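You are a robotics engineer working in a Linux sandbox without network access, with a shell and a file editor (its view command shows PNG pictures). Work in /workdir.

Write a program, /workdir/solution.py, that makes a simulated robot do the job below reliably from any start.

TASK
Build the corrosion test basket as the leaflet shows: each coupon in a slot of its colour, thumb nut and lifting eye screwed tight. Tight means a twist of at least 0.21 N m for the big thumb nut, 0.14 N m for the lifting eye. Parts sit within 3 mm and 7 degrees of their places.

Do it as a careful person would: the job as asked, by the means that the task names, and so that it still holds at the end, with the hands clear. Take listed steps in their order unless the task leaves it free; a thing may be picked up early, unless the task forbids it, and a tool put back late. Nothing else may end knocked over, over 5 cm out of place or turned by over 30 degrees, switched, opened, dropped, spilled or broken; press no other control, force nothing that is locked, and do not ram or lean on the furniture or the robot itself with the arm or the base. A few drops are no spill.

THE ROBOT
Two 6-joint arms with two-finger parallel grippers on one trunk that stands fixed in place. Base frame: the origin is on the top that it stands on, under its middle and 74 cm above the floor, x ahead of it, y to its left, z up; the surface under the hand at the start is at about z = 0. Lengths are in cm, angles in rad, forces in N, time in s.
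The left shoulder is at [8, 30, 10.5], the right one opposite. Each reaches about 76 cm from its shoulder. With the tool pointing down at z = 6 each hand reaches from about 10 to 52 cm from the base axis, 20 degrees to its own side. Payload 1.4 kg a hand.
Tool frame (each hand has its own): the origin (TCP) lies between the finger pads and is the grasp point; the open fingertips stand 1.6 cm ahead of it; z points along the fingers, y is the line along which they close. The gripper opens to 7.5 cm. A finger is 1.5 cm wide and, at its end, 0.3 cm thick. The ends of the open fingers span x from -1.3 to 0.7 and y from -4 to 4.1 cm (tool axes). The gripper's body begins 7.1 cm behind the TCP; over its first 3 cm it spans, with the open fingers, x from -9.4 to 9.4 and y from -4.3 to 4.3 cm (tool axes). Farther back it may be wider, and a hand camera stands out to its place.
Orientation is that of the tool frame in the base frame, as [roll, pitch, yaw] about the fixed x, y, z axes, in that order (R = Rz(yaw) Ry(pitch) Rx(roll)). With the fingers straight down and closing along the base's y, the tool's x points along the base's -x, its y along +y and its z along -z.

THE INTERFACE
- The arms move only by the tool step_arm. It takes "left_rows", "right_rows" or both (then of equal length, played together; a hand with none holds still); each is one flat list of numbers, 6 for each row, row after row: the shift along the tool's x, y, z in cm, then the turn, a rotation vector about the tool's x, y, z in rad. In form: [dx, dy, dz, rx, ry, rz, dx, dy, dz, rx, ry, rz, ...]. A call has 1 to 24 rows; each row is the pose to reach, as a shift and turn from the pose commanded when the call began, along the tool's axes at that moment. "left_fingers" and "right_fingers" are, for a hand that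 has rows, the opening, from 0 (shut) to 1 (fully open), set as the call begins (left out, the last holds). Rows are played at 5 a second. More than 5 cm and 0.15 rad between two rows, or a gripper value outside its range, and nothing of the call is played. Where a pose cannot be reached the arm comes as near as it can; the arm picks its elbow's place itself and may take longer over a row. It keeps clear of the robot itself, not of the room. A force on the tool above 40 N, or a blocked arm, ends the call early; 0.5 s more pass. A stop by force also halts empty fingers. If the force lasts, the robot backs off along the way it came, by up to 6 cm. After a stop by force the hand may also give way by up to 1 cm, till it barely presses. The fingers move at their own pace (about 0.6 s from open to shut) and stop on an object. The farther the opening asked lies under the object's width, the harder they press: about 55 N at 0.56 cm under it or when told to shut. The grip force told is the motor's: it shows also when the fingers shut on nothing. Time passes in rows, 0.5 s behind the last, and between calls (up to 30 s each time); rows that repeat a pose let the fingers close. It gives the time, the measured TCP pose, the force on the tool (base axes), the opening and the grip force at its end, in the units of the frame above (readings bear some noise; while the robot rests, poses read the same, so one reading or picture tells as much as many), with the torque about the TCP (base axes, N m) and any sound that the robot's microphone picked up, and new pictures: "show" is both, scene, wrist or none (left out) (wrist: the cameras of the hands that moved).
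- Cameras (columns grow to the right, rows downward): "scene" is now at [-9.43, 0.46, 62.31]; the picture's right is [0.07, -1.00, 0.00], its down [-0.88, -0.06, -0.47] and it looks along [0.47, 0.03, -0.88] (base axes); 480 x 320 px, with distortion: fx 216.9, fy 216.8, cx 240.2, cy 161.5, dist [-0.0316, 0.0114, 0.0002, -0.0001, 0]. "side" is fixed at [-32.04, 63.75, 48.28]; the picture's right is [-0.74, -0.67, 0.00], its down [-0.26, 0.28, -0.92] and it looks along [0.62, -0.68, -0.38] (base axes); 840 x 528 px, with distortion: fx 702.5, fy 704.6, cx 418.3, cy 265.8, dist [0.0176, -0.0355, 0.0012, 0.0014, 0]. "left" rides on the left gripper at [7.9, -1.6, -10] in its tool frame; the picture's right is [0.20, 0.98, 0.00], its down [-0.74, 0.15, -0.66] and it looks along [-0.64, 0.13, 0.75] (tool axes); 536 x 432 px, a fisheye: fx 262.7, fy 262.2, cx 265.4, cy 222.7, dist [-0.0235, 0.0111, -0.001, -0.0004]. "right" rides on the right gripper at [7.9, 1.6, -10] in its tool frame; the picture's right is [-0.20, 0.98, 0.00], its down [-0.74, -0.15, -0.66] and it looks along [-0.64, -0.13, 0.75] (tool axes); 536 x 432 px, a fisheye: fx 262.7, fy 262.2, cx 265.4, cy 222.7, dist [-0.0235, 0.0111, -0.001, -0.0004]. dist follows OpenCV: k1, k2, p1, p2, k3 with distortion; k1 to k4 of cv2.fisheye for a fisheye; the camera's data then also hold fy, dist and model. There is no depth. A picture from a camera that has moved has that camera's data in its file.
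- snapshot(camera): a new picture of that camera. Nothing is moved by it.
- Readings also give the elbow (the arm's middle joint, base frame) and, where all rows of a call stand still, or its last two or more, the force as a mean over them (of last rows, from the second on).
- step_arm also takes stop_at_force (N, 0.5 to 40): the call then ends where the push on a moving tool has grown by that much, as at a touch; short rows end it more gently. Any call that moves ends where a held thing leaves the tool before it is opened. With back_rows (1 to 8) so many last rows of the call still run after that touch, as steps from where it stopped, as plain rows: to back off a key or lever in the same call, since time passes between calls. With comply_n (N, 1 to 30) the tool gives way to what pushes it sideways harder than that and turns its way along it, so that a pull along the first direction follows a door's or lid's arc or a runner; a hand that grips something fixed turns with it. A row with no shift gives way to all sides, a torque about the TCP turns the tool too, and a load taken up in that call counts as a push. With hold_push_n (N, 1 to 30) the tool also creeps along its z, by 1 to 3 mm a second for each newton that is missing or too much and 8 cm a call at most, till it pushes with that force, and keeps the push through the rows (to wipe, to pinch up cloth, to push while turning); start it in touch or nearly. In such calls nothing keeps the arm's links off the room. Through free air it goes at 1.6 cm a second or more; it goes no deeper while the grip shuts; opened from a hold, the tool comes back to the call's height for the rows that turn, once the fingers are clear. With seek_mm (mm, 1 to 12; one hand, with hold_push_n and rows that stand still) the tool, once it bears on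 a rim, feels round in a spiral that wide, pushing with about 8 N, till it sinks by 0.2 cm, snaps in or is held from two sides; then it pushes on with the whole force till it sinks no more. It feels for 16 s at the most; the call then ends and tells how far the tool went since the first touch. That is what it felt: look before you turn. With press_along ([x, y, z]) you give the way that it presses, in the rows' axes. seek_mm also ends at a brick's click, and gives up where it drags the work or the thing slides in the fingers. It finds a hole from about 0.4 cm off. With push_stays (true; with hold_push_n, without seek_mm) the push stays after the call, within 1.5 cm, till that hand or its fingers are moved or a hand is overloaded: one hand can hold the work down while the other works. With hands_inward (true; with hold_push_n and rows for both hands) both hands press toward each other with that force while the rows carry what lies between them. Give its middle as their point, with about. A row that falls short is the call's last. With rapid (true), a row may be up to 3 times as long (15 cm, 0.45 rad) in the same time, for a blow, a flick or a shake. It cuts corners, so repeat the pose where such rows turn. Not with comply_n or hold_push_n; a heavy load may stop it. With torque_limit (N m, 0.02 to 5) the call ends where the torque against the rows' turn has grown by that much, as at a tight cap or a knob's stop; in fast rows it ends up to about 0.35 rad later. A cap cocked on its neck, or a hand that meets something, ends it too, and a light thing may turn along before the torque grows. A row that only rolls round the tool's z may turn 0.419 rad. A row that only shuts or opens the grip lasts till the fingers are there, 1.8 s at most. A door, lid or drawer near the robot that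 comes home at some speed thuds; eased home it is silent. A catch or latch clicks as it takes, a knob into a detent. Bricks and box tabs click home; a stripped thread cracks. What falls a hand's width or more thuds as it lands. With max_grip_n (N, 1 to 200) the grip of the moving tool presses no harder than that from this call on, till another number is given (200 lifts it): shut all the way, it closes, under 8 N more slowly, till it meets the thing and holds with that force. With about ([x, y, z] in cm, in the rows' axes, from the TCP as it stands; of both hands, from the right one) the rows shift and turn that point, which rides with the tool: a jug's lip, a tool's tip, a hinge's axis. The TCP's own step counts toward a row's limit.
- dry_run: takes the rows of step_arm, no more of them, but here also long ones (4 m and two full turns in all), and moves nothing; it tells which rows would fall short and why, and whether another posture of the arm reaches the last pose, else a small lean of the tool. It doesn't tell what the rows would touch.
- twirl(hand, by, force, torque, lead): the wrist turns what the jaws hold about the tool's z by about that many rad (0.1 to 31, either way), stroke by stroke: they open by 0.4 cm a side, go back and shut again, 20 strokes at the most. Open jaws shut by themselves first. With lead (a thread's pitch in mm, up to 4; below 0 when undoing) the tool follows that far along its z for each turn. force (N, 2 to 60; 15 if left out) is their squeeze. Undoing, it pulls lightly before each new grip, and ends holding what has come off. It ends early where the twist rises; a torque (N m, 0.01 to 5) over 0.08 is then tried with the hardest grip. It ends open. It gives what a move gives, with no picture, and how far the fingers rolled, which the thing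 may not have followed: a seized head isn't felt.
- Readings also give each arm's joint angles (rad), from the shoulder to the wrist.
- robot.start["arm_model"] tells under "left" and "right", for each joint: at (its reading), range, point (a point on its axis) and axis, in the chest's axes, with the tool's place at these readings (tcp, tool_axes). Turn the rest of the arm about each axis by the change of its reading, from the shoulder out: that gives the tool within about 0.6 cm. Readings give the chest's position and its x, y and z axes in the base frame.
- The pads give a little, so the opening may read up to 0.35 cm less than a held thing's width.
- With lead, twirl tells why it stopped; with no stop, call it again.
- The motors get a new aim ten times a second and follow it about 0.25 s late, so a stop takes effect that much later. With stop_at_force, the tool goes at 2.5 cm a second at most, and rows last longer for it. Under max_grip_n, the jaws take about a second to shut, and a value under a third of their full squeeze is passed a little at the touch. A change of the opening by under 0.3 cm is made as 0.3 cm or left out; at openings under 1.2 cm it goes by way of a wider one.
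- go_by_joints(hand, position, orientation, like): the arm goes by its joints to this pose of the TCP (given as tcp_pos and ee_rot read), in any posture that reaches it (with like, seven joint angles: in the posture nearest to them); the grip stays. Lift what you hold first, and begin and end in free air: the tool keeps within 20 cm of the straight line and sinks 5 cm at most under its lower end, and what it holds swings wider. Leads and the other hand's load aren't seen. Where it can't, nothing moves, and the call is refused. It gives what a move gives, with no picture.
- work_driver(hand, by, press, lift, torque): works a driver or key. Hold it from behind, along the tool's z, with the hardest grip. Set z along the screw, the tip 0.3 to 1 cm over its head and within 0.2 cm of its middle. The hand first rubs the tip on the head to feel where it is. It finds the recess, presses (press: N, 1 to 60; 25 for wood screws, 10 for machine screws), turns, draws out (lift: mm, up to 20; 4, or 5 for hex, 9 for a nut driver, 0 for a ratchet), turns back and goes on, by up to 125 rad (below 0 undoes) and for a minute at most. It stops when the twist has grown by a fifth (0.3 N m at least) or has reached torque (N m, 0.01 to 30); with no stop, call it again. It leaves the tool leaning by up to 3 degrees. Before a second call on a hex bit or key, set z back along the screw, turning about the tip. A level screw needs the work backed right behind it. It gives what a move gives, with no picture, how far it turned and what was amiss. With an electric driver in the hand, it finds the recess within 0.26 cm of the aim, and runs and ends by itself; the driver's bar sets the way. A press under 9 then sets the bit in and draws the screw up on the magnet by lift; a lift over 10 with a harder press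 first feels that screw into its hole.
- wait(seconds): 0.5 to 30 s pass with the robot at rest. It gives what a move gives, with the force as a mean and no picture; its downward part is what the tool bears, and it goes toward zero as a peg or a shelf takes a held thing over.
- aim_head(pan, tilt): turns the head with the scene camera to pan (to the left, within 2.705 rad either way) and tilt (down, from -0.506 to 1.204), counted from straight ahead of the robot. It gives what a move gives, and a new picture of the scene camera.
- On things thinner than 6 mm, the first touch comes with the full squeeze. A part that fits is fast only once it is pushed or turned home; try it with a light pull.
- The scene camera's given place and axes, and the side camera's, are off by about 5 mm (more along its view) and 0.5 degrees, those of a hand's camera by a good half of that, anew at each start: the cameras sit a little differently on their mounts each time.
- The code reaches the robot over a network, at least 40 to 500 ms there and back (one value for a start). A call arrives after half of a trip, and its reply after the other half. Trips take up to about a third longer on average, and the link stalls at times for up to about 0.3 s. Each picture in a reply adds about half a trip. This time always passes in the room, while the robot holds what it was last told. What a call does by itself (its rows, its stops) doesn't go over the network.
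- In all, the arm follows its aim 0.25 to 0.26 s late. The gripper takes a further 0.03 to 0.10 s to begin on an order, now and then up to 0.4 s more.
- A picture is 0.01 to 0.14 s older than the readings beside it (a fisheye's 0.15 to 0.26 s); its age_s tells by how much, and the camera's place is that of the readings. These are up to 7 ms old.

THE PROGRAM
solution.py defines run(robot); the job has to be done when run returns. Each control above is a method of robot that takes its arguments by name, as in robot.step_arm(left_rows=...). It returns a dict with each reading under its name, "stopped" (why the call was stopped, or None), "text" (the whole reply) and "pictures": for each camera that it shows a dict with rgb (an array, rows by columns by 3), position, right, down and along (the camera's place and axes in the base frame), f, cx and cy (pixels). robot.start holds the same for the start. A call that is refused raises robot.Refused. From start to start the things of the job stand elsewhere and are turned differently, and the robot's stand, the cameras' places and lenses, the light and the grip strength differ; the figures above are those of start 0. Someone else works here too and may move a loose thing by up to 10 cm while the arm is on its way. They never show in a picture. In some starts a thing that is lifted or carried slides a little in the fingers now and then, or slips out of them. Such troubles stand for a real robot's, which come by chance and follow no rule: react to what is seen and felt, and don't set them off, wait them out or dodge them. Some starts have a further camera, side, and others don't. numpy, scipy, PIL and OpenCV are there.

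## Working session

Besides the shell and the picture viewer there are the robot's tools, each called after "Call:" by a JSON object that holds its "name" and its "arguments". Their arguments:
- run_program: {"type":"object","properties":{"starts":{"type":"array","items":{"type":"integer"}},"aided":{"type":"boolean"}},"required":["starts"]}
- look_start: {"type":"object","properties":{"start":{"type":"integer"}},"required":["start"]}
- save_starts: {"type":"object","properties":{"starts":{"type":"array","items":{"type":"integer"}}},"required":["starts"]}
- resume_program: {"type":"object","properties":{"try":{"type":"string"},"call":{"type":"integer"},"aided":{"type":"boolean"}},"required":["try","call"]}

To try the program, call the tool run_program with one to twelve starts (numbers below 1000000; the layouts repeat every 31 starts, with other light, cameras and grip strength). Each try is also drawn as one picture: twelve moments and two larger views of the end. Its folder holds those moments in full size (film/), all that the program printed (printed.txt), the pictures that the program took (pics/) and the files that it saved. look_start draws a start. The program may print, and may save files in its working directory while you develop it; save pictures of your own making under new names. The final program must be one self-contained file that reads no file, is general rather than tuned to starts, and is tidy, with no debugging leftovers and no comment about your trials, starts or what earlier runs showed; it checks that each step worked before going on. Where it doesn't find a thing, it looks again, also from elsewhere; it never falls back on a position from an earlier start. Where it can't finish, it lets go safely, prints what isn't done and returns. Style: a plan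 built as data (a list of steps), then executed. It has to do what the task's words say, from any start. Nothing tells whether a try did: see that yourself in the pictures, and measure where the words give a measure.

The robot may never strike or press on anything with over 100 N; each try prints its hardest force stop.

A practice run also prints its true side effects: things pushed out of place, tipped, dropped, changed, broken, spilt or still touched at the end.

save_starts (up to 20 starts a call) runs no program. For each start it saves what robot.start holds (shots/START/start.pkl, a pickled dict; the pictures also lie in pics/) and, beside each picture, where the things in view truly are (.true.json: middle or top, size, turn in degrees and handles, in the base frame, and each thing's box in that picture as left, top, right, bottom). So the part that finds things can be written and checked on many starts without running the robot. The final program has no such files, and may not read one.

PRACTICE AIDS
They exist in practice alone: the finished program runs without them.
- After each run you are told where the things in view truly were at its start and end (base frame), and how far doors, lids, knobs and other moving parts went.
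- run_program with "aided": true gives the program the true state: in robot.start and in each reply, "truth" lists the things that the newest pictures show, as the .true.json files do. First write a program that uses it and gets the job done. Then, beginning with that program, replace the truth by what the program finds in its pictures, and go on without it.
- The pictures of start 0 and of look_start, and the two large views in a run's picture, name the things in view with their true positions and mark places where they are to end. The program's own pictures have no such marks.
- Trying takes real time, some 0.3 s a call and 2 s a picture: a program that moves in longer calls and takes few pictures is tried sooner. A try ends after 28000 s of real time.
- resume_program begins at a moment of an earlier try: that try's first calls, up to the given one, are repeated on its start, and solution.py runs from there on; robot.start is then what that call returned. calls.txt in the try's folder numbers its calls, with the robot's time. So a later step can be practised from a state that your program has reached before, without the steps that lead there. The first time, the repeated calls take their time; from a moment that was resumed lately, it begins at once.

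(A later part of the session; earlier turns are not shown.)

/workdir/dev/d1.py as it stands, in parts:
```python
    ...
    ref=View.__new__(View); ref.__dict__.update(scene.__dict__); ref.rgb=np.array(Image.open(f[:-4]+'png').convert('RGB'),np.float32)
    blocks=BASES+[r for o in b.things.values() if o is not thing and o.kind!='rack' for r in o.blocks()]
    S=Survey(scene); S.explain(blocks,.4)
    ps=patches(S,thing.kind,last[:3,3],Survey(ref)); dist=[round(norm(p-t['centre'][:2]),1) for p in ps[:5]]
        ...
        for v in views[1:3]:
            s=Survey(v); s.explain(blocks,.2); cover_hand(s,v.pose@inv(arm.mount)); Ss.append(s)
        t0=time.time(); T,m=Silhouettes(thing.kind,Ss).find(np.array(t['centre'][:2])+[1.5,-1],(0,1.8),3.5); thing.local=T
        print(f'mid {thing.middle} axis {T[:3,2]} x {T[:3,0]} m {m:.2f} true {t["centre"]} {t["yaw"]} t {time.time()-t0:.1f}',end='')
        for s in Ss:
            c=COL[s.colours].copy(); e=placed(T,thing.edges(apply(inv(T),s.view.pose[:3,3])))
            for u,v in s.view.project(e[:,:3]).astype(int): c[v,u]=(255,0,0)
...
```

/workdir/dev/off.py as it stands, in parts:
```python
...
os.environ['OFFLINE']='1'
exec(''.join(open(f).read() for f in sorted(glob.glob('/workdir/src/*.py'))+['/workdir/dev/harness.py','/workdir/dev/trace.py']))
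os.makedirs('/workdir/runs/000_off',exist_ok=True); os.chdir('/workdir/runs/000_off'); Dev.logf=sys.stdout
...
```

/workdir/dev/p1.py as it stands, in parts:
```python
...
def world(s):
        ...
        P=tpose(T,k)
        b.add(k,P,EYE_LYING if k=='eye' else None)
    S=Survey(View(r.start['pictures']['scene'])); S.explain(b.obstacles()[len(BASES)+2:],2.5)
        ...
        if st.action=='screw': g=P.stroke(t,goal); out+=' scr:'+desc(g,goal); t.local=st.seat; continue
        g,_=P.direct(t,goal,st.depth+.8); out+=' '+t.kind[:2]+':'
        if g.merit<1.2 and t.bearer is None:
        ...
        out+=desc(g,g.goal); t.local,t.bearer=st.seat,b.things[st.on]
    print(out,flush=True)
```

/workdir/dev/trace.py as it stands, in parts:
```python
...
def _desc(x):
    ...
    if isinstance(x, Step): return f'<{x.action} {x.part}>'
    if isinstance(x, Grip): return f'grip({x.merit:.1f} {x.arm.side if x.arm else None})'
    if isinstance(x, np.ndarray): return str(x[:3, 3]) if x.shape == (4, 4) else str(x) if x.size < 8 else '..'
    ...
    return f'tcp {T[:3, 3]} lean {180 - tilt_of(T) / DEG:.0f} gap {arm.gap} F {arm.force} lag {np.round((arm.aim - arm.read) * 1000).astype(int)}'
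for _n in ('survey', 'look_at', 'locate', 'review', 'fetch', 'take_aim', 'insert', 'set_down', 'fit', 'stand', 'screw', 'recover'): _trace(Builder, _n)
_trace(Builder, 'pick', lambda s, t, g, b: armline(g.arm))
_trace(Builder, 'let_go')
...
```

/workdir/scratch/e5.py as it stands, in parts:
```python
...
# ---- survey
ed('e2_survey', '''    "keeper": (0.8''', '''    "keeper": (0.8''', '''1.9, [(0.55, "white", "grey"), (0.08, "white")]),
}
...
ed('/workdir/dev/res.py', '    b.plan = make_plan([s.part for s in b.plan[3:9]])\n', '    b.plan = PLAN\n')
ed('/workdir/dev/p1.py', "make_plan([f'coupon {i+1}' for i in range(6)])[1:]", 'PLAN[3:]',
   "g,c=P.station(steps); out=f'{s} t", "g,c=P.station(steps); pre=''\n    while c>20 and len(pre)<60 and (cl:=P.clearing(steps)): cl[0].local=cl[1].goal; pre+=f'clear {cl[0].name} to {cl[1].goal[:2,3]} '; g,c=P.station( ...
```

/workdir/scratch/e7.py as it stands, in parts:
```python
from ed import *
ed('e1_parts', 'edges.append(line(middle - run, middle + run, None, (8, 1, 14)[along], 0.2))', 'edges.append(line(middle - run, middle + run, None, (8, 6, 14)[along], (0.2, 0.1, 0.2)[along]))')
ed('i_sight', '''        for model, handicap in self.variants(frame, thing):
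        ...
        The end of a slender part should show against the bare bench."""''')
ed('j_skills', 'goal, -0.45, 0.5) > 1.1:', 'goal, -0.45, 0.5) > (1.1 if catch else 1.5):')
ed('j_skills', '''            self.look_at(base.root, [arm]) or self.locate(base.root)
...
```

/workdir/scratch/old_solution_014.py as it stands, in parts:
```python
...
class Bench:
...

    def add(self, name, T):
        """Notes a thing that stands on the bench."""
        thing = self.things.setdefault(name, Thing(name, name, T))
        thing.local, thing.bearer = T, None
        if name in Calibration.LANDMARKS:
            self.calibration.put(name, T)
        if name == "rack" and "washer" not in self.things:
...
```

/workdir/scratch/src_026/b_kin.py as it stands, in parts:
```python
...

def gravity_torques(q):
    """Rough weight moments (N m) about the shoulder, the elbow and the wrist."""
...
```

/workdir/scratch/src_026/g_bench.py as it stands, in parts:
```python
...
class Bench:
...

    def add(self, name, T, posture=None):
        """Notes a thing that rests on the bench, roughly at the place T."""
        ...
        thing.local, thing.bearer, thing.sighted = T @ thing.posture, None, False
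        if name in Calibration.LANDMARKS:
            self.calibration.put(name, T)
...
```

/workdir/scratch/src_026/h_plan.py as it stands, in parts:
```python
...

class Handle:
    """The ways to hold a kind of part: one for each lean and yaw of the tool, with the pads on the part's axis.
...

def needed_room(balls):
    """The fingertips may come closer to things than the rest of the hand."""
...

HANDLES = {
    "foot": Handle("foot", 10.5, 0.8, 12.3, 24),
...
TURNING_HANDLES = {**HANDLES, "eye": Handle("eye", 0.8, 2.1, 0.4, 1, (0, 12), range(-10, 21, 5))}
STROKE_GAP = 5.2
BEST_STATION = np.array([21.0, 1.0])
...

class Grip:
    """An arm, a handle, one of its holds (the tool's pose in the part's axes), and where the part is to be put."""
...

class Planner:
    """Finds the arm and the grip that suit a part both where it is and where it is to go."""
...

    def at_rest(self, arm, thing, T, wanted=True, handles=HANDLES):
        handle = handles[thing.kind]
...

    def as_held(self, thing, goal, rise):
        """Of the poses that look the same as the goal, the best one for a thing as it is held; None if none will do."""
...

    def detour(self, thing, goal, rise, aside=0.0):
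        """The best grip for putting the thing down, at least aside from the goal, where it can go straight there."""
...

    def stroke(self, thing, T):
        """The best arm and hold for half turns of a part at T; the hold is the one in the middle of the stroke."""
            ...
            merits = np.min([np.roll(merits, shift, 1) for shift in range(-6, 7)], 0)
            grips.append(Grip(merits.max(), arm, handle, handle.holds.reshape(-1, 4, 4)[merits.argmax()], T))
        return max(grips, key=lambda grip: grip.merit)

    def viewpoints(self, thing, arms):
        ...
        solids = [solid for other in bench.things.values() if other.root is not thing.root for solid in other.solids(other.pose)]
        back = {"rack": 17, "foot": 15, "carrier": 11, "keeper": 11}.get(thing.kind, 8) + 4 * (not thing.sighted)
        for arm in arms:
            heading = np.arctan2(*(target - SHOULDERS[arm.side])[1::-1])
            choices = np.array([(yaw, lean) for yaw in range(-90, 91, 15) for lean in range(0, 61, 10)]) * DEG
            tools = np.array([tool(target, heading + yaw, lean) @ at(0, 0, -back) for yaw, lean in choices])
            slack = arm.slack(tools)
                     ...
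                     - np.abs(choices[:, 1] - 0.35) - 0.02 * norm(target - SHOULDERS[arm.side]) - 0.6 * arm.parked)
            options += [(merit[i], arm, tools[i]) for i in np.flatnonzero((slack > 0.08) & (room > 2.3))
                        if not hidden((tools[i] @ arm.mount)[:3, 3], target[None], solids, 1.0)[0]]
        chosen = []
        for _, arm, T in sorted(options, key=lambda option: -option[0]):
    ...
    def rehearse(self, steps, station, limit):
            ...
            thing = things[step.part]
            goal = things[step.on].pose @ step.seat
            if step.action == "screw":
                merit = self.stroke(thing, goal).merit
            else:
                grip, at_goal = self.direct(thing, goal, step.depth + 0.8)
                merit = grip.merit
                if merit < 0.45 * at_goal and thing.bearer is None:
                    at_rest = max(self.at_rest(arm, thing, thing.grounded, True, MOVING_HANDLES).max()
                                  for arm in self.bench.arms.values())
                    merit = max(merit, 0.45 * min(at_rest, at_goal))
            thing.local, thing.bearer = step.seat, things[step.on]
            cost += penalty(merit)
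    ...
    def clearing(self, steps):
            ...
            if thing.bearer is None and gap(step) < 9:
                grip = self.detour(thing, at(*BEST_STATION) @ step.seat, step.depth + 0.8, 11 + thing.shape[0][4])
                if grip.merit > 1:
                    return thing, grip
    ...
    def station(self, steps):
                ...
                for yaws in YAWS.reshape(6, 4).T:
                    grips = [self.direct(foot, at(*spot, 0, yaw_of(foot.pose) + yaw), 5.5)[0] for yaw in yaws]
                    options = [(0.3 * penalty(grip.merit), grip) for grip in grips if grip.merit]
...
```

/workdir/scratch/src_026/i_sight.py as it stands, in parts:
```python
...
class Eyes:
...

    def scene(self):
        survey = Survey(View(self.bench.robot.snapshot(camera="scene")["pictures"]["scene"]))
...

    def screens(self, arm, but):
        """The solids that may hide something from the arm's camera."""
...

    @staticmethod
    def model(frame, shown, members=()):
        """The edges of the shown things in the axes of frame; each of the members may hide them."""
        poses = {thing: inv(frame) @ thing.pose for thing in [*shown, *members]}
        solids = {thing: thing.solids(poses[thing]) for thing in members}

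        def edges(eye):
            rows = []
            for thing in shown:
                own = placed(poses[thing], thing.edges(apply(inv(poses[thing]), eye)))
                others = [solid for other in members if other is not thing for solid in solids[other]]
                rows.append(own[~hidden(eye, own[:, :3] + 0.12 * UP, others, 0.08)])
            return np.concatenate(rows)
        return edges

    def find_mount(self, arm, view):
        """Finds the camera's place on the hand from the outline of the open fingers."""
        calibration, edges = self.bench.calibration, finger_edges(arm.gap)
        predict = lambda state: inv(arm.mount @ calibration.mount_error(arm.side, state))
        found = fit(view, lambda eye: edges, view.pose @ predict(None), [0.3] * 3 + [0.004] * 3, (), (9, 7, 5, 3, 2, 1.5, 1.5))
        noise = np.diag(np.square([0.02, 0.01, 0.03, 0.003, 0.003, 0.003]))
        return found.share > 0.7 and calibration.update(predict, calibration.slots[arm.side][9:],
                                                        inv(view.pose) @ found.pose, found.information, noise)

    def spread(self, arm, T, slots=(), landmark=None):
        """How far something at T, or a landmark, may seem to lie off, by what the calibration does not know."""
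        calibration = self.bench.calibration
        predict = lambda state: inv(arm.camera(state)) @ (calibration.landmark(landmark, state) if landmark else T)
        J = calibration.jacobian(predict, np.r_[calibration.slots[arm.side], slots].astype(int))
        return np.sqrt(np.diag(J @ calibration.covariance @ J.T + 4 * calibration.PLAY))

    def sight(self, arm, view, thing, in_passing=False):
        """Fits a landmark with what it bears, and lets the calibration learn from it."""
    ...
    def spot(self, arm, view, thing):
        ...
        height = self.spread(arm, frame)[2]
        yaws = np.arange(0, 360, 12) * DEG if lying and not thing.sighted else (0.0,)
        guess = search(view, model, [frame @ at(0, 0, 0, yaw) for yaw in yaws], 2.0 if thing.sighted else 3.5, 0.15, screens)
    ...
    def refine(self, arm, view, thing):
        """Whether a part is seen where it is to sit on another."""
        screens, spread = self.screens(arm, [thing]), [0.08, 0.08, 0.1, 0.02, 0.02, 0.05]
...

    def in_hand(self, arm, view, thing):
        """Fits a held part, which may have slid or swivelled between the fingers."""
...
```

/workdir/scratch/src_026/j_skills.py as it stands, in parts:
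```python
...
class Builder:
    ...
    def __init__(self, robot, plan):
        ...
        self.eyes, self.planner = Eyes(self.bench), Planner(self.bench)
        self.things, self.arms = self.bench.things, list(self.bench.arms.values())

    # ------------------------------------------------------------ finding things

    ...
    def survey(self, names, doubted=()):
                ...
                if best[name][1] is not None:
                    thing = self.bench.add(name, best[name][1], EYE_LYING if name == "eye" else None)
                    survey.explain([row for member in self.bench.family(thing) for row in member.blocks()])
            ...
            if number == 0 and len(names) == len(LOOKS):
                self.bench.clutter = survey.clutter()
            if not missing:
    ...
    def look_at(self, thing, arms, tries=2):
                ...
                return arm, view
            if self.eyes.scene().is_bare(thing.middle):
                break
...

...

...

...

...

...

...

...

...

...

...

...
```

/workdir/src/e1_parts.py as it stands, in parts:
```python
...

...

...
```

View /workdir/scratch/a.png

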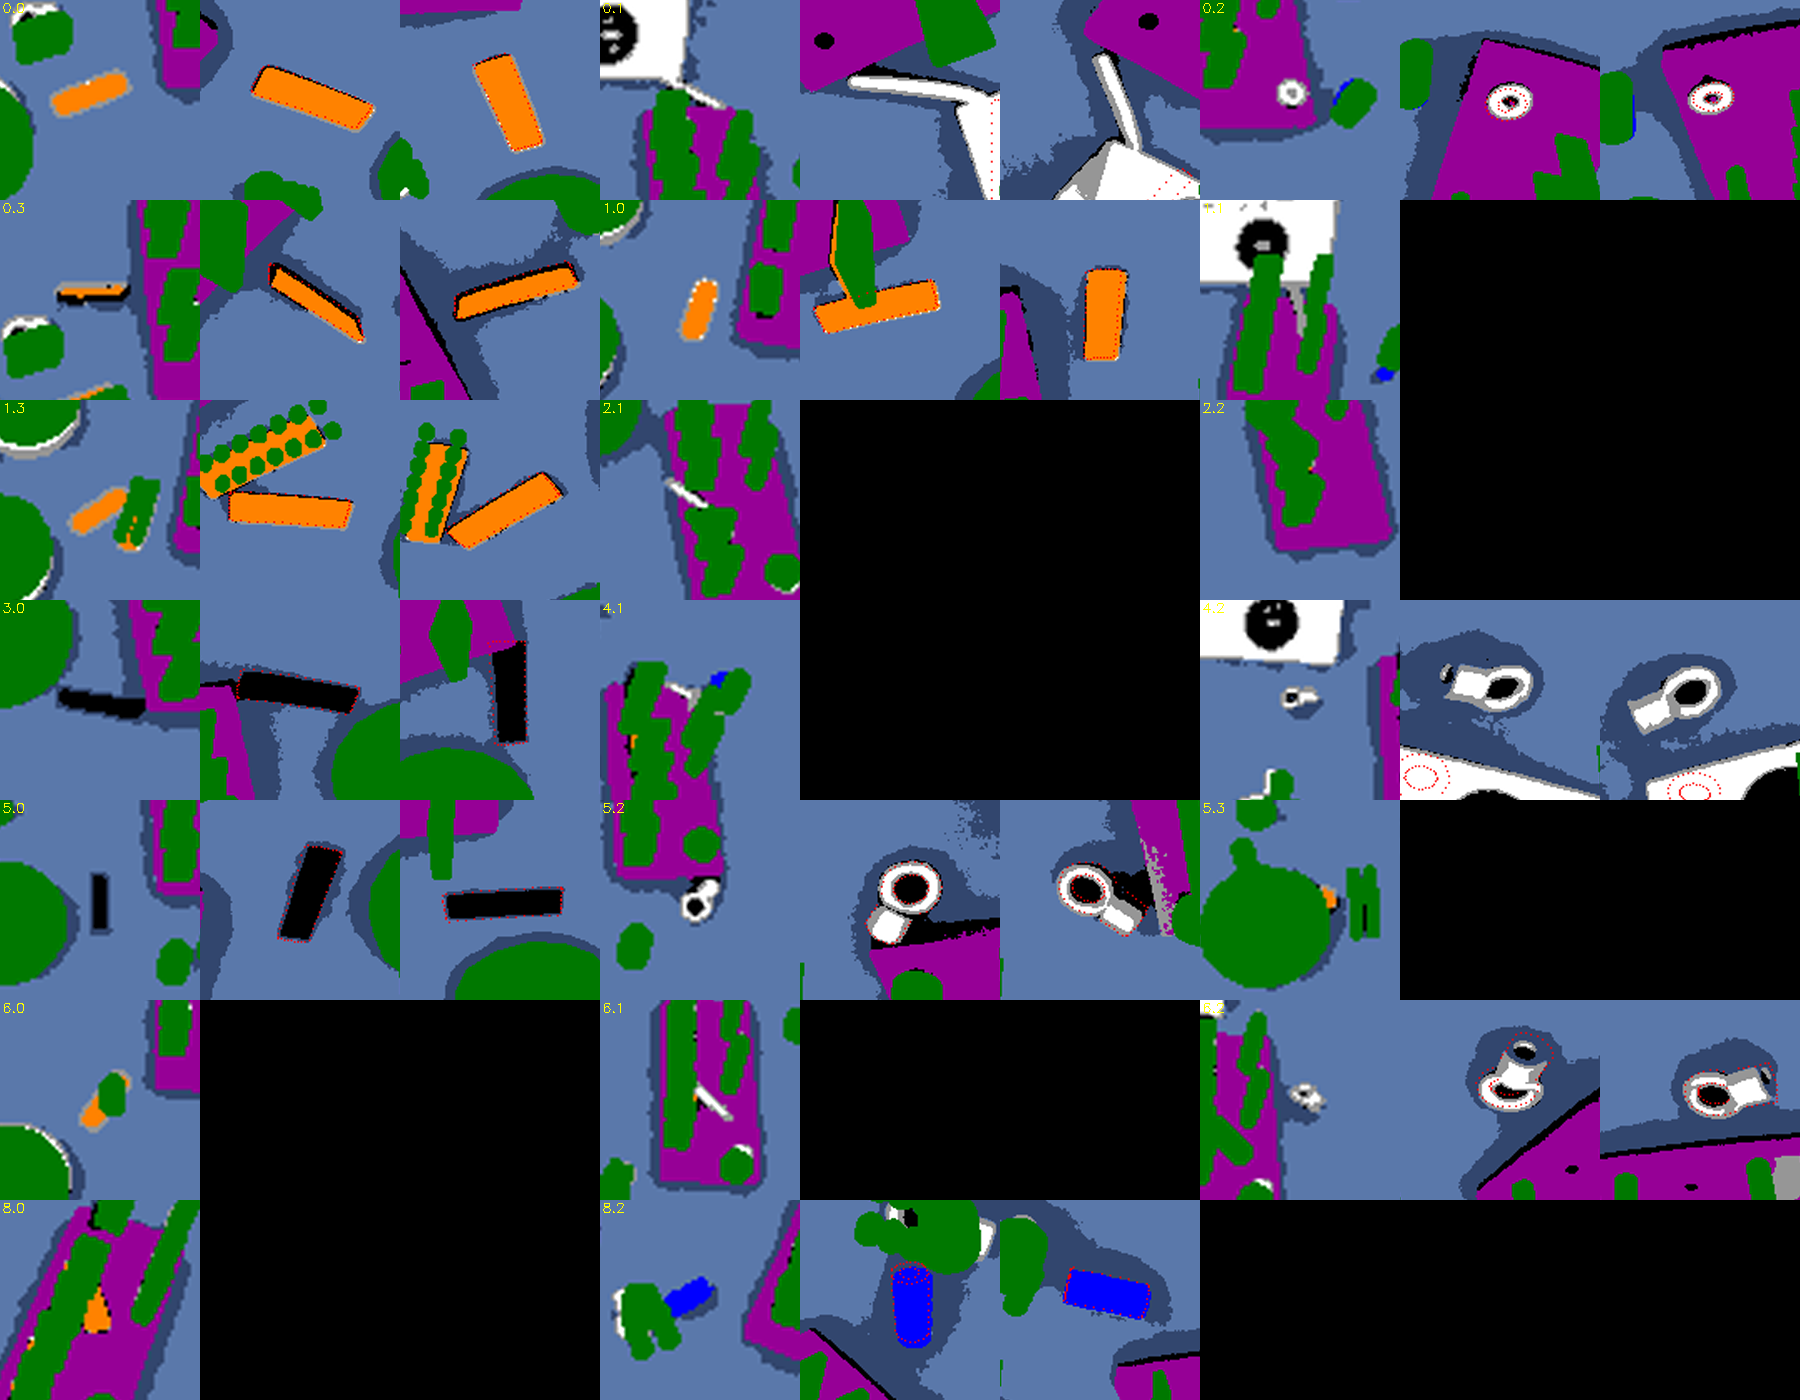

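```bash
cd /workdir && PYTHONPATH=tools python3 - <<'E'
from ed import *
# ---- parts
ed('e1_parts', '''    posture is the way it rests on the bench: its pose above the place that it takes there.''',
'''    posture is the way it rests on the bench: its pose relative to the place under its middle.''',
'''    def solids(self, T):''', '''    def reverse(self):
        """Takes its other end for its top."""
        turn = pose(self.shape[-1][-1] * UP, (0, PI, 0))
        self.local, self.posture = self.local @ turn, self.posture @ turn

    def solids(self, T):''')
ed('e2_survey', '''    def mask(self, height, *names):''', '''    def ignore_wide(self, point, width):
        """Marks whatever is neither bench nor rack, and would be wider than this at the distance of the point."""
        radius = width / 2 * self.view.focal[0] / norm(point - self.view.pose[:3, 3])
        solid = ~np.isin(self.colours, [self.NAMES.index(name) for name in (*BACKGROUND, "known")])
        cores = cv2.distanceTransform(solid.astype(np.uint8), cv2.DIST_L2, 5) > radius
        near = cv2.distanceTransform((~cores).astype(np.uint8), cv2.DIST_L2, 5) < 1.6 * radius
        self.colours[near & solid] = self.NAMES.index("known")

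    def mask(self, height, *names):''', '''BUILT_ON =''', '''BACKGROUND = ("bench", "shade", "purple")
BUILT_ON =''')
ed('e3_fallen', '''COLOURS = {"sleeve": ("blue",), "coupon": ("warm", "dark"), "nut": ("dark",),
           "guard": ("white", "grey"), "washer": ("white", "grey"), "eye": ("white", "grey")}
''', '''COLOURS = {"rack": set(), "sleeve": {"blue"}, "coupon": {"warm", "dark"}, "nut": {"dark"},
           "carrier": {"white", "warm", "dark"},
           **{kind: {"white", "grey"} for kind in ("foot", "keeper", "guard", "washer", "eye")}}
''', '''[0 if name == "known" else 1 if name in COLOURS[kind] else -1 for name in Survey.NAMES]''',
'''[(name in COLOURS[kind]) - (name in BACKGROUND) for name in Survey.NAMES]''')
# ---- bench
cut('g_bench', '''    def add(self''', '''        if name in Calibration.LANDMARKS:''', '''    def add(self, name, T):
        """Notes a thing that rests on the bench, roughly in the pose T."""
        thing = self.things[name] = self.things.get(name) or Thing(name, name, T)
        thing.local, thing.bearer, thing.sighted = T, None, False
        thing.posture = inv(at(*thing.middle[:2], 0, yaw_of(T))) @ T
''')
# ---- planner
cut('h_plan', 'class Handle:', 'def needed_room', '''# A part's weight (N), and after how many steps of yaw it looks the same again.
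TRAITS = {"foot": (12.3, 24), "carrier": (3.3, 24), "sleeve": (0.0, 1), "coupon": (0.3, 12), "guard": (0.4, 1),
          "keeper": (1.0, 8), "washer": (0.0, 1), "nut": (0.4, 1), "eye": (0.4, 1)}


class Handle:
    """Ways to hold a kind of part where it is so wide: for each height and lean, one at each yaw of the tool.

    The heights are the fingertips' on a part that stands. With clearance they are the pads', and the fingers reach
    no farther than that past the axis of a part that lies. Keyed parts are held at those yaws only."""

    def __init__(self, kind, heights, width, keyed=range(24), leans=range(-30, 51, 10), clearance=None, final=True):
        self.width, self.final = width, final
        self.weight, self.symmetry = TRAITS[kind]
        self.squeeze = 60 if self.weight > 1.5 else 35
        self.hover = KINDS[kind][1][-1][-1] - min(heights) + 1.2
        self.press = 0.4 * (kind == "washer" or (clearance or 1) < 0.6)
        holds = [self.hold(height, lean * DEG, clearance) for height in heights for lean in leans]
        self.holds = np.array([[at(0, 0, 0, yaw) @ hold for yaw in YAWS] for hold in holds])
        balls = hand_balls("left", width + 1.8)
        points = balls[:, :3] @ np.swapaxes(self.holds[..., :3, :3], -1, -2) + self.holds[..., None, :3, 3]
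        room = distances(points, np.array(Thing(kind, kind, np.eye(4)).blocks())).min(-1) - balls[:, 3]
        self.usable = (room / needed_room(balls)).min(-1) > 0.7
        self.usable[:, [i for i in range(24) if i not in keyed]] = False

    @staticmethod
    def hold(height, lean, clearance):
        T = tool(height * UP, 0, lean) @ pose(-PAD)
        if clearance is None:
            return moved(T, (0.45 * np.cos(lean) + 0.62 * abs(np.sin(lean))) * UP)
        reach = np.max(np.sign(lean) * apply(T, FINGER_BALLS[:, :3])[:, 0] + FINGER_BALLS[:, 3])
        return moved(T, (-np.sign(lean) * max(reach + 0.07 - clearance, 0), 0, 0))

    def fits(self, gap):
        """Whether fingers that have shut to this gap hold the part."""
        return gap > 0.06 and abs(gap - self.width + 0.08) < 0.35


''')
cut('h_plan', 'HANDLES = {', 'STROKE_GAP', '''STANDING_HANDLES = {
    "foot": Handle("foot", [10.5], 0.8),
    "carrier": Handle("carrier", [2.05], 2.4, leans=(-25, -20, -15, 0, 15, 30, 45)),
    "sleeve": Handle("sleeve", [2.3], 1.8),
    "coupon": Handle("coupon", [5.4], 0.3, (0, 12), range(-30, 51, 5)),
    "guard": Handle("guard", [5.6], 1.0),
    "keeper": Handle("keeper", [1.05], 2.4),
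    "washer": Handle("washer", [0.1], 2.5),
    "nut": Handle("nut", [0.25], 3.2),
}
ACROSS = [sign * lean for sign in (1, -1) for lean in (50, 57, 65, 75, 90, 105, 120)]
LYING_HANDLES = {
    "sleeve": [Handle("sleeve", [2.9], 1.8, (6, 18), ACROSS, 0.9)],
    "coupon": [Handle("coupon", [5.9, 3.5], 2.0, (6, 18), ACROSS, 0.15), Handle("coupon", [5.9], 0.3, (0, 12), ACROSS, 1.0)],
    "guard": [Handle("guard", [5.9, 3.8, 1.5], 1.0, (6, 18), ACROSS, 0.5)],
    "eye": [Handle("eye", [EYE_RING], 3.1, (6, 18), (80, 85, 90, 100, 110), np.inf),
            Handle("eye", [0.9], 2.1, (5, 6, 7, 17, 18, 19), (*range(-140, -59, 10), *range(60, 141, 10)), np.inf, False)],
}
TURNING_HANDLES = {"nut": STANDING_HANDLES["nut"], "eye": Handle("eye", [0.8], 2.1, (0, 12), range(-10, 21, 5), np.inf)}
''')
cut('h_plan', 'class Grip:', 'class Planner:', '''class Goal:
    """A pose for a part on a bearer (None: the bench), reached from rise above. No grip for it beats its worth."""

    def __init__(self, T, bearer, rise, worth=3.0):
        self.pose, self.bearer, self.rise, self.worth = T, bearer, rise, worth
        self.merits = {}


class Grip:
    """An arm, a handle, one of its holds (the tool's pose in the part's axes), and the part's pose and bearer to be."""

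    def __init__(self, merit, arm=None, handle=None, hold=None, goal=None, bearer=None):
        self.merit, self.arm, self.handle, self.hold, self.goal, self.bearer = merit, arm, handle, hold, goal, bearer


def best_of(grips):
    return max(grips, key=lambda grip: grip.merit, default=Grip(0.0))


''')
cut('h_plan', '    def at_rest(self', '    def as_held', '''    @staticmethod
    def handles(thing, T):
        return LYING_HANDLES[thing.kind] if tilt_of(T) > 0.3 else [STANDING_HANDLES[thing.kind]]

    def picks(self, arm, thing, handle, T, wanted=True):
        return self.rate(arm, thing, handle, T, 3.0 if tilt_of(T) > 0.3 else handle.hover, handle.usable & wanted, 1.8)

    def places(self, arm, thing, handle, goal):
        """The merits of the handle's holds at the goal, for each turn of the part that looks the same there."""
        if (arm, handle) not in goal.merits:
            shifts = range(0, 24, handle.symmetry if goal.bearer else 24)
            wanted = np.any([np.roll(handle.usable, shift, 1) for shift in shifts], 0) & (handle.final or not goal.bearer)
            merits = np.minimum(self.rate(arm, thing, handle, goal.pose, goal.rise, wanted, 0.9), goal.worth)
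            goal.merits[arm, handle] = np.array([np.roll(merits, -shift, 1) for shift in shifts])
        return goal.merits[arm, handle]

    def direct(self, thing, goals, T=None):
        """The best grip for taking the thing from where it is, or from the pose T, straight to one of the goals."""
        T, grips = thing.grounded if T is None else T, []
        for arm in self.bench.arms.values() if goals else ():
            for handle in self.handles(thing, T):
                places = [self.places(arm, thing, handle, goal) for goal in goals]
                picks = self.picks(arm, thing, handle, T, np.concatenate(places).any(0))
                for goal, merits in zip(goals, places):
                    least = np.minimum(picks, merits)
                    merits = (least > 0) * (0.7 * least + 0.15 * (picks + merits))
                    turn, row, yaw = np.unravel_index(merits.argmax(), merits.shape)
                    grips.append(Grip(min(merits.max(), goal.worth), arm, handle, handle.holds[row, yaw],
                                      goal.pose @ at(0, 0, 0, YAWS[turn * handle.symmetry]), goal.bearer))
        return best_of(grips)

''')
cut('h_plan', '    def detour(self', '    def stroke', '''    def detour(self, thing, goals, aside=0.0):
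        """The best grip for putting the thing down, at least aside from the first goal, where it can go on from."""
        radius = max(thing.shape[0][4], 2.5, thing.shape[-1][-1] / 2)
        spots, room = self.free_places(radius, self.bench.family(thing))
        reach = np.array([np.linalg.norm(spots - shoulder[:2], axis=1) for shoulder in SHOULDERS.values()])
        order = np.argsort(np.maximum(reach.max(0), 38) - 2 * np.minimum(room, 6))
        best, tried = Grip(0.0), []
        for spot in spots[order]:
            if len(tried) == 12 or best.merit > 1.5:
                break
            if norm(spot - goals[0].pose[:2, 3]) > aside and all(norm(spot - other) > 5 for other in tried):
                tried.append(spot)
                stops = [Goal(T, None, 3.0, 0.85 * self.direct(thing, goals, T).merit)
                         for yaw in YAWS[::2] for T in at_rest(thing.kind, at(*spot, 0, yaw))]
                best = best_of([best, self.direct(thing, [stop for stop in stops if stop.worth > best.merit])])
        return best

    def way(self, thing, goal):
        """The first grip on the thing's way to the goal: straight there, or by a seat in the rack or the bench."""
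        rack, goals = self.bench.things["rack"], [goal]
        if self.direct(thing, goals).merit < 1.2 and thing.kind in ("coupon", "guard"):
            taken = [part.local[:3, 3] for part in self.bench.borne_by(rack)]
            goals += [Goal(rack.pose @ seat, rack, 2.2, 0.85 * self.direct(thing, [goal], rack.pose @ seat).merit)
                      for kind, seat in RACK_SEATS.values()
                      if kind == thing.kind and all(norm(seat[:3, 3] - place) > 1 for place in taken)]
        grip = self.direct(thing, goals)
        return best_of([grip, self.detour(thing, goals)]) if grip.merit < 1.0 and thing.bearer is None else grip

    def choose(self, thing, goal):
        """The first grip on the best way to the goal, with either end for its top if the thing's ends are alike."""
        grip = self.way(thing, goal)
        if thing.lying and thing.kind in REVERSIBLE:
            thing.reverse()
            other = self.way(thing, goal)
            if other.merit > grip.merit:
                return other
            thing.reverse()
        return grip

''')
ed('h_plan', '''merits.argmax()], T))
        return max(grips, key=lambda grip: grip.merit)''', '''merits.argmax()]))
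        return best_of(grips)''',
'''        back = {"rack"''', '''        marks = apply(thing.pose, thing.balls()[:, :3]) + 0.5 * UP if thing.lying else target[None] + 0.5 * UP
        back = {"rack"''',
'''            options += [(merit[i], arm, tools[i]) for i in np.flatnonzero((slack > 0.08) & (room > 2.3))
                        if not hidden((tools[i] @ arm.mount)[:3, 3], target[None], solids, 1.0)[0]]
''', '''            for i in np.flatnonzero((slack > 0.08) & (room > 2.3)):
                unseen = np.mean([hidden((tools[i] @ arm.mount)[:3, 3], marks, solids, margin) for margin in (0.2, 1.0)])
                options.append((merit[i] - 4 * unseen, arm, tools[i]))
''',
'''                grip, at_goal = self.direct(thing, goal, step.depth + 0.8)
                merit = grip.merit
                if merit < 0.45 * at_goal and thing.bearer is None:
                    at_rest = max(self.at_rest(arm, thing, thing.grounded, True, MOVING_HANDLES).max()
                                  for arm in self.bench.arms.values())
                    merit = max(merit, 0.45 * min(at_rest, at_goal))
''', '''                merit = self.direct(thing, [goal]).merit
                by_detour = 0.45 * max(merits.max() for merits in goal.merits.values())
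                if merit < by_detour and thing.bearer is None:
                    liftable = max(self.picks(arm, thing, handle, thing.grounded).max() for arm, handle in goal.merits)
                    merit = max(merit, min(0.45 * liftable, by_detour))
''', '''            goal = things[step.on].pose @ step.seat
            if step.action == "screw":
                merit = self.stroke(thing, goal).merit''', '''            goal = Goal(things[step.on].pose @ step.seat, things[step.on], step.depth + 0.8)
            if step.action == "screw":
                merit = self.stroke(thing, goal.pose).merit''',
'''                grip = self.detour(thing, at(*BEST_STATION) @ step.seat, step.depth + 0.8, 11 + thing.shape[0][4])
                if grip.merit > 1:''', '''                goal = Goal(at(*BEST_STATION) @ step.seat, things[step.on], step.depth + 0.8)
                grip = self.detour(thing, [goal], 11 + thing.shape[0][4])
                if grip.merit > 0.85:''',
'''self.direct(foot, at(*spot, 0, yaw_of(foot.pose) + yaw), 5.5)[0] for yaw in yaws]''', '''self.direct(foot, [Goal(at(*spot, 0, yaw_of(foot.pose) + yaw), None, 5.5)]) for yaw in yaws]''')
# ---- sight
cut('i_sight', '    def scene(self):', '    def screens', '''    def survey(self, arm=None):
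        """The colours in a new picture of the head's camera, or of an open hand's."""
        survey = Survey(arm.look() if arm else View(self.bench.robot.snapshot(camera="scene")["pictures"]["scene"]))
        survey.explain(BASES)
        if arm:
            for way in (1, -1):
                outline = [(x, way * y, z) for y in (3.4, 6.2) for x, z in ((1, 2), (-1, 2), (1, -7), (-10, -7))]
                survey.cover(apply(arm.pose, outline))
            survey.colours[int(0.6 * len(survey.colours)):] = Survey.NAMES.index("known")
        return survey

    def outlooks(self):
        """Surveys of the bench: from the head, then from the hands where they are empty."""
        bench = self.bench
        for arm in bench.arms.values():
            bench.park(arm)
        bench.robot.aim_head(pan=0.0, tilt=1.1)
        yield self.survey()
        for side, x, y in OUTLOOKS:
            arm = bench.arms[side]
            if not bench.borne_by(arm):
                bench.go(arm, tool((x, y, 0), heading(side, (x, y)), 0.55) @ at(0, 0, -23), Arm.OPEN)
                yield self.survey(arm)

    def single_out(self, survey, thing, margin):
        """Leaves out of a survey what might be taken for this small part."""
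        for other in self.bench.things.values():
            if other is not thing and COLOURS[other.kind] & COLOURS[thing.kind]:
                survey.explain(other.blocks(), margin)
        survey.ignore_wide(thing.middle, 4.8)
        return survey

''')
ed('i_sight', '''if lying and not thing.sighted else''', '''if thing.kind == "eye" and not thing.sighted else''')
cut('i_sight', '''        """Whether a part is seen where it is to sit on another."""''', '    def in_hand', '''        """Whether a part is seen where it is to sit on another; in the rack it has more play."""
        screens, spread = self.screens(arm, [thing]), [0.08, 0.08, 0.1, 0.02, 0.02, 0.05]
        yaws, least = (np.array([0, 15, -15, 30, 45]) * DEG, 0.35) if thing.kind == "eye" else ((0.0,), 0.48)
        for yaw in yaws:
            for model, doubt in self.variants(thing.pose, thing):
                guess = thing.pose @ at(0, 0, 0, yaw)
                if thing.bearer.kind == "rack":
                    leaning = [guess @ pose(rotvec=(tilt * DEG, 0, 0)) for tilt in range(-8, 9, 2)]
                    guess = search(view, model, leaning, 0.4, 0.1, screens)
                found = fit(view, model, guess, spread, screens, (3, 2, 1.5, 1.5))
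                if found.share - doubt > least and found.count >= 8:
                    return True
        return False

''')
ed('b_kin', '''def gravity_torques''', '''def heading(side, place):
    """The direction from a shoulder to a place."""
    return np.arctan2(place[1] - SHOULDERS[side][1], place[0] - SHOULDERS[side][0])


def gravity_torques''')
ed('h_plan', '''            heading = np.arctan2(*(target - SHOULDERS[arm.side])[1::-1])
''', '', 'tool(target, heading + yaw, lean)', 'tool(target, heading(arm.side, target) + yaw, lean)')
# ---- skills
ed('j_skills', '''        self.things, self.arms = self.bench.things, list(self.bench.arms.values())
''', '''        self.things, self.arms = self.bench.things, list(self.bench.arms.values())
        self.backdrop = None
''', '''best[name][1], EYE_LYING if name == "eye" else None)''', '''at_rest(name, best[name][1])[0])''',
'''                self.bench.clutter = survey.clutter()''', '''                self.bench.clutter, self.backdrop = survey.clutter(), survey''',
'self.eyes.scene().is_bare', 'self.eyes.survey().is_bare')
cut('j_skills', '    def locate(self', '    # ------------------------------------------------------------ taking', '''    def locate(self, thing):
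        """Has a close look at a thing on the bench, and searches for it if it is not where it was."""
        doubted = []
        for attempt in range(5):
            if attempt and thing.kind in RESTS:
                return self.hunt(thing)
            if attempt:
                self.survey([thing.name], doubted[1:])
            seen = self.look_at(thing, self.arms)
            if seen:
                return seen
            doubted.append(thing.middle[:2])
        raise Trouble(f"cannot make out the {thing.name}")

    def inspect(self, thing, xy):
        """Looks at a place from two sides. Returns an arm and its view if the small part is there, however it lies."""
        flat = np.array([row for row in self.bench.obstacles(but=[thing]) if max(row[3:5]) > 5 and 0.5 < row[6] < 4])
        tops = [0.0, *flat[distances(np.r_[xy, 1.0], flat) < 4, 6]]
        self.bench.add(thing.name, at_rest(thing.kind, at(*xy, max(tops)))[0])
        surveys = []
        for arm, T in self.planner.viewpoints(thing, self.arms)[:2]:
            self.bench.go(arm, T, Arm.OPEN)
            surveys.append(self.eyes.single_out(self.eyes.survey(arm), thing, 0.25))
        T, match = Silhouettes(thing.kind, surveys).find(xy, tops, 4.0) if surveys else (None, 0.0)
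        if match < 0.3:
            return None
        self.bench.add(thing.name, T)
        return (arm, surveys[-1].view) if self.eyes.see(arm, surveys[-1].view, thing) else self.look_at(thing, self.arms)

    def hunt(self, thing):
        """Searches the bench for a small part, by the patches of its colours."""
        last, tried = thing.middle, []
        for number, survey in enumerate(self.eyes.outlooks()):
            self.eyes.single_out(survey, thing, 0.5)
            places = patches(survey, thing.kind, last, None if number else self.backdrop)[:2 if number else 3]
            for xy in places + [last[:2]]:
                if all(norm(xy - other) > 3 for other in tried):
                    tried.append(xy)
                    seen = self.inspect(thing, xy)
                    if seen:
                        return seen
                    self.bench.add(thing.name, at_rest(thing.kind, at(*last[:2]))[0])
        raise Trouble(f"cannot find the {thing.name}")

    def review(self):
        """Finds again whatever has left its place on the bench."""
        scene = self.eyes.survey()
        gone = [thing for thing in self.bench.borne_by(None) if scene.is_bare(thing.middle)]
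        large = [thing.name for thing in gone if thing.kind not in RESTS]
        if large:
            self.survey(large)
        for thing in gone:
            self.locate(thing)

''')
cut('j_skills', '    def pick(self', '    def check_hold', '''    def pick(self, thing, grip):
        """Takes hold of a thing and lifts it, unless it turns out to be elsewhere."""
        arm, handle, planned = grip.arm, grip.handle, thing.pose
        arm.handle, rise = handle, 3.0 if thing.lying else handle.hover
        target = inv(grip.bearer.pose) @ grip.goal if grip.bearer else grip.goal
        self.bench.go(arm, moved(planned @ grip.hold, rise * UP), handle.width + 1.8)
        if not self.eyes.see(arm, self.eyes.look(arm, thing), thing.root):
            self.locate(thing.root)
            return
        change = twist(inv(planned) @ thing.pose)
        if norm(change[:3]) > 1.2 or norm(change[3:]) > 0.2:
            return
        T = thing.pose @ grip.hold
        if not arm.aim_known:
            arm.settle(moved(T, rise * UP), PAD, 1.0)
        arm.straight(moved(T, handle.press * UP), moved(T, rise * UP), pace=0.8)
        arm.settle(moved(T, handle.press * UP), PAD, 0.15)
        if handle.press:
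            arm.straight(moved(T, -handle.press * UP), moved(T, handle.press * UP), pace=0.3)
        arm.fingers(0, handle.squeeze, 5)
        thing.origin, thing.target = (thing.local, thing.bearer), (target, grip.bearer)
        off = twist(inv(arm.pose) @ thing.pose @ grip.hold) * [1, 0, 1, 0, 1, 0]
        thing.local, thing.bearer, arm.load = pose(off[:3], off[3:]) @ inv(grip.hold), arm, handle.weight
        if not handle.fits(arm.gap):
            raise Trouble(f"the fingers missed the {thing.name}")
        arm.straight(moved(arm.pose, 3.0 * UP), pace=0.7)

''')
cut('j_skills', '    def set_down(self', '    # ------------------------------------------------------------ putting', '''    def put_down(self, thing):
        """Leaves a held thing at its target, which is a seat in the rack or a place on the bench."""
        arm, (goal, bearer) = thing.bearer, thing.target
        if bearer:
            self.insert(thing, RACK_DEPTH)
            self.let_go(thing)
            return
        self.bench.go(arm, moved(goal, 3.0 * UP) @ inv(thing.local))
        self.check_hold(thing)
        T = goal @ inv(thing.local)
        arm.straight(moved(T, -0.25 * UP), moved(T, 3.0 * UP), pace=0.5)
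        self.let_go(thing)
        self.locate(self.bench.add(thing.name, goal))

    def fetch(self, step):
        """Takes the step's part in a grip that suits its place, after putting it down more handily if need be."""
        thing, base = self.things[step.part], self.things[step.on]
        for _ in range(8):
            if thing.held and thing.target[1] is base:
                T = self.planner.as_held(thing, base.pose @ step.seat, step.depth + 0.8)
                if T is not None:
                    thing.target = inv(base.pose) @ T, base
                    return
                thing.target = thing.origin
            if thing.held:
                self.put_down(thing)
            self.review()
            grip = self.planner.choose(thing, Goal(base.pose @ step.seat, base, step.depth + 0.8))
            if not grip.merit:
                self.locate(thing.root)
                raise Trouble(f"no grip suits the {thing.name}")
            self.pick(thing, grip)
        raise Trouble(f"cannot get hold of the {thing.name}")

''')
ed('j_skills', '''                self.set_down(thing)
                self.locate(thing)
            if thing is foot:''', '''                self.put_down(thing)
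            if thing is foot:''', '''            thing, grip = cost > 20 and attempt < 4 and self.planner.clearing(rest) or (foot, grip)
            if grip is None:
                return
            self.pick(thing, grip, None)
''', '''            in_the_way = self.planner.clearing(rest) if cost > 20 and attempt < 4 else None
            if not in_the_way and not grip:
                return
            self.pick(*in_the_way or (foot, grip))
''', '''        arm, hold, heading = grip.arm, grip.hold, np.arctan2(-grip.hold[0, 1], grip.hold[1, 1])''',
'''        arm, hold, facing = grip.arm, grip.hold, np.arctan2(-grip.hold[0, 1], grip.hold[1, 1])''',
'thing.local) - heading, PI)', 'thing.local) - facing, PI)', '+ heading + angle', '+ facing + angle',
'''        if self.bench.held():
            self.put_back(self.bench.held())
''', '''        thing = self.bench.held()
        if thing:
            thing.target = thing.origin
            self.put_down(thing)
''')
cut('j_skills', '    def recover(self', '    def perform', '''    def recover(self, step):
        """Gets the hands clear after a mishap, and finds out what has become of the part that was held."""
        thing, arm = self.bench.held(), min(self.arms, key=lambda arm: arm.parked)
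        places = [(local, bearer, bearer.pose @ local if bearer else local)
                  for local, bearer in ((thing.target, thing.origin) if thing else ())]
        under = [place for place in places if norm((place[2] - thing.pose)[:2, 3]) < 3.0]
        if thing and arm.handle.fits(arm.gap):
            rise = places[0][2][2, 3] + step.depth + 1.0 - thing.pose[2, 3]
            if under and rise > 0:
                arm.straight(moved(arm.pose, rise * UP), pace=0.8)
            return
        if thing:
            fallen, arm.load = at_rest(thing.kind, at(*thing.middle[:2], 0, yaw_of(thing.pose)))[0], 0.0
            thing.local, thing.bearer = under[0][:2] if under else (fallen, None)
            if thing.bearer is None:
                self.bench.add(thing.name, thing.local)
        if arm.handle and not arm.parked:
            arm.fingers(max(arm.gap, arm.handle.width + 1.2))
            self.bench.withdraw(arm, arm.pose, arm.handle.hover)
        if thing and not (under and self.look_at(thing, [arm])):
            self.bench.add(thing.name, fallen)
            (self.hunt if thing.kind in RESTS else self.locate)(thing)

''')
ed('dev/trace.py', "'set_down'", "'put_down', 'hunt'", "lambda s, t, g, b: armline(g.arm))", "lambda s, t, g: armline(g.arm))\n_trace(Builder, 'inspect', lambda s, t, xy: where(t))\n_trace(Silhouettes, 'find', lambda s, *a: '', False)", "{x.arm.side if x.arm else None})'", "{x.arm.side if x.arm else None} w{x.handle.width if x.arm else 0} lean {np.arcsin(-x.hold[2, 0]) / DEG if x.arm else 0:.0f}/{180 - tilt_of(x.hold) / DEG if x.arm else 0:.0f} to {x.bearer.name if x.bearer else None})'")
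ed('dev/p1.py', "b.add(k,P,EYE_LYING if k=='eye' else None)", "b.add(k,at_rest(k,P)[0])")
cut('dev/p1.py', "        g,_=P.direct(t,goal", "    print(out", '''        G=lambda: Goal(goal,b.things[st.on],st.depth+.8); g=P.choose(t,G()); out+=' '+t.kind[:2]+':'
        for _ in range(3):
            if g.merit and g.bearer is not b.things[st.on]:
                out+='via'+desc(g,t.pose)
                if g.bearer: t.local,t.bearer=inv(g.bearer.pose)@g.goal,g.bearer
                else: b.add(t.name,g.goal)
                g=P.choose(t,G())
        out+=desc(g,g.goal); t.local,t.bearer=st.seat,b.things[st.on]
''')
ed('dev/d1.py', "if o is not thing and o.kind!='rack' for", "if o is not thing and COLOURS[o.kind]&COLOURS[thing.kind] for", "cover_hand(s,v.pose@inv(arm.mount));", "cover_hand(s,v.pose@inv(arm.mount)); s.ignore_wide(np.array(t['centre']),4.8);", "S.explain(blocks,.4)", "S.explain(blocks,.5); S.ignore_wide(last[:3,3],4.8)",
"        for s in Ss:\n", """        b.bench.add(thing.name,T); Dev.logf=open('/dev/null','w')
        for v in views[1:]:
            arm.read=arm.reading_for(inverse(arm.side,v.pose@inv(arm.mount))); arm.gap=7.5; fs=[]; ff=fit
            def fit(*a,**k): f=ff(*a,**k); fs.append(f); return f
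            b.bench.add(thing.name,T); ok=b.eyes.spot(arm,v,thing); fit=ff; print(f' | {ok} {fs[-1].share:.2f} {thing.middle}',end='')
        for s in Ss:
""")
E
nproc; python3 dev/d1.py | sed 's/axis.*\] m/m/'; time python3 dev/p1.py 1 29 11
```

```text
2
0.0 coupon patch dist [1.6] [  46    0.0] =find [[18.3  -0.04  0.15],0.97] 
mid [19.72 -3.24  0.15] m 0.97 true [20.4, -3.7, 0.2] -157.0 t 1.9 | True 0.70 [19.88 -2.97  0.05] | True 1.00 [19.58 -2.86 -0.2 ] | True 0.75 [20.02 -3.06  0.3 ]
0.1 guard patch dist [0.5] mid [ 49.8 -14.7   0.5] m 0.70 true [50.0, -16.2, 0.5] 143.0 t 1.1 | False 0.35 [ 49.8 -14.7   0.5] | True 0.59 [ 49.68 -14.98   0.45] | False 0.51 [ 49.8 -14.7   0.5]
0.2 washer patch dist [19.4] mid [ 24.02 -18.73   2.05] m 0.77 true [23.2, -19.5, 3.1] -89.0 t 0.8 | True 0.67 [ 23.58 -18.61   2.14] | True 0.64 [ 23.95 -18.81   2.14] | True 0.78 [ 23.26 -18.34   2.19]
0.3 coupon patch dist [1.5] mid [32.17 -3.97  1.23] m 0.87 true [32.9, -4.9, 1.0] -87.0 t 1.8 | False 0.41 [32.17 -3.97  1.23] | True 0.70 [32.12 -3.94  1.1 ] | False 0.45 [32.17 -3.97  1.23]
1.0 coupon patch dist [1.4] mid [28.53  2.89  0.15] m 0.93 true [27.1, 3.1, 0.2] -105.0 t 1.9 | True 0.74 [28.51  2.98  0.21] | True 1.00 [28.9   2.93 -0.11] | True 0.75 [27.94  3.5  -0.12]
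1.1 guard patch dist [0.4, 2.5] 
1.3 coupon patch dist [1.5] mid [29.48  7.33  0.15] m 0.97 true [28.5, 7.2, 0.2] 39.0 t 1.8 | True 0.75 [29.52  7.41  0.32] | True 0.75 [29.7   7.5   0.06] | True 0.86 [29.27  7.7  -0.16]
2.1 guard patch dist [1.5] 
2.2 washer patch dist [1.3] 
3.0 coupon patch dist [0.5] mid [ 17.87 -10.95   0.15] m 0.68 true [18.5, -10.8, 0.2] 168.0 t 1.9 | True 0.84 [ 17.81 -10.89   0.24] | True 0.67 [ 17.78 -11.03   0.25] | True 0.98 [ 17.72 -10.91   0.26]
4.1 guard patch dist [4.4] 
4.2 eye patch dist [] mid [42.53 -7.68  0.89] m 0.48 true [43.1, -6.7, 0.9] 171.0 t 0.8 | True 0.60 [42.38 -7.57  0.87] | True 0.73 [42.45 -7.69  0.9 ] | True 0.49 [42.51 -7.66  0.86]
5.0 coupon patch dist [0.4] mid [24.48  0.58  0.15] m 0.71 true [24.7, 0.2, 0.2] -87.0 t 1.9 | True 1.00 [24.22  0.53  0.23] | True 1.00 [24.42  0.48  0.16] | True 1.00 [24.48  0.57  0.13]
5.2 eye patch dist [0.6] mid [ 22.58 -13.76   0.89] m 0.64 true [22.5, -14.0, 0.9] 49.0 t 0.8 | True 0.81 [ 22.48 -13.8    0.89] | True 0.70 [ 22.41 -13.81   0.85] | True 0.75 [ 22.52 -13.96   1.01]
5.3 coupon patch dist [19.7, 19.7] 
6.0 coupon patch dist [0.2] 
6.1 guard patch dist [1.6] 
6.2 eye patch dist [1.1] mid [ 36.62 -20.07   0.89] m 0.49 true [38.1, -19.8, 0.9] -64.0 t 0.9 | True 0.62 [ 36.69 -19.99   0.92] | True 0.49 [ 36.69 -19.92   0.83] | True 0.51 [ 36.53 -20.15   1.19]
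8.0 coupon patch dist [0.9] 
8.2 sleeve patch dist [1.7] mid [19.    0.75  0.9 ] m 0.91 true [18.4, 0.6, 0.9] -146.0 t 1.7 | True 0.73 [19.22  0.59  0.94] | True 0.65 [19.01  0.84  1.06] | True 0.61 [19.14  0.73  0.88]
1 t6 cost 2.3 [21.1 18.2] -> [30.  6.] l2.4(20)  ca:l2.2(-25) sl:r2.2(-30) co:l2.6(5) co:r2.1(15) co:r2.3(15) co:l2.3(35) co:l2.3(35) co:r2.3(35) gu:r2.4(20) gu:r2.4(-10) gu:r2.5(-10) ke:l2.4(20) wa:l2.4(20) nu:r2.4(20) scr:l2.1(10) ey:l2.0(80) scr:l1.8(5)
29 t13 cost 5.6 [36.6 10.3] -> [19.5 -1.5] l2.4(20)  ca:l2.1(-25) sl:l2.2(-30) co:r2.3(35) co:r2.6(0) co:r2.6(5) co:r2.6(5) co:r2.6(0) co:r2.3(35) gu:r2.6(0) gu:r2.6(0) gu:r2.4(-10) ke:l2.4(20) wa:r2.4(20) nu:r2.4(20) scr:r2.1(0) ey:vial1.5(-6)l1.8(90) scr:r1.9(5)
11 t7 cost 3.0 [36.6  0. ] -> [33.  10.5] l2.3(30)  ca:l2.2(-20) sl:l2.3(-30) co:l2.2(15) co:l2.2(35) co:l2.3(35) co:r2.3(35) co:r2.3(35) co:r2.2(50) gu:l2.2(50) gu:r2.3(30) gu:r2.1(30) ke:l2.4(20) wa:l2.3(30) nu:l2.4(20) scr:l2.1(10) ey:r1.9(90) scr:l1.9(5)
real	0m27.012s
user	0m27.004s
sys	0m0.117s
```

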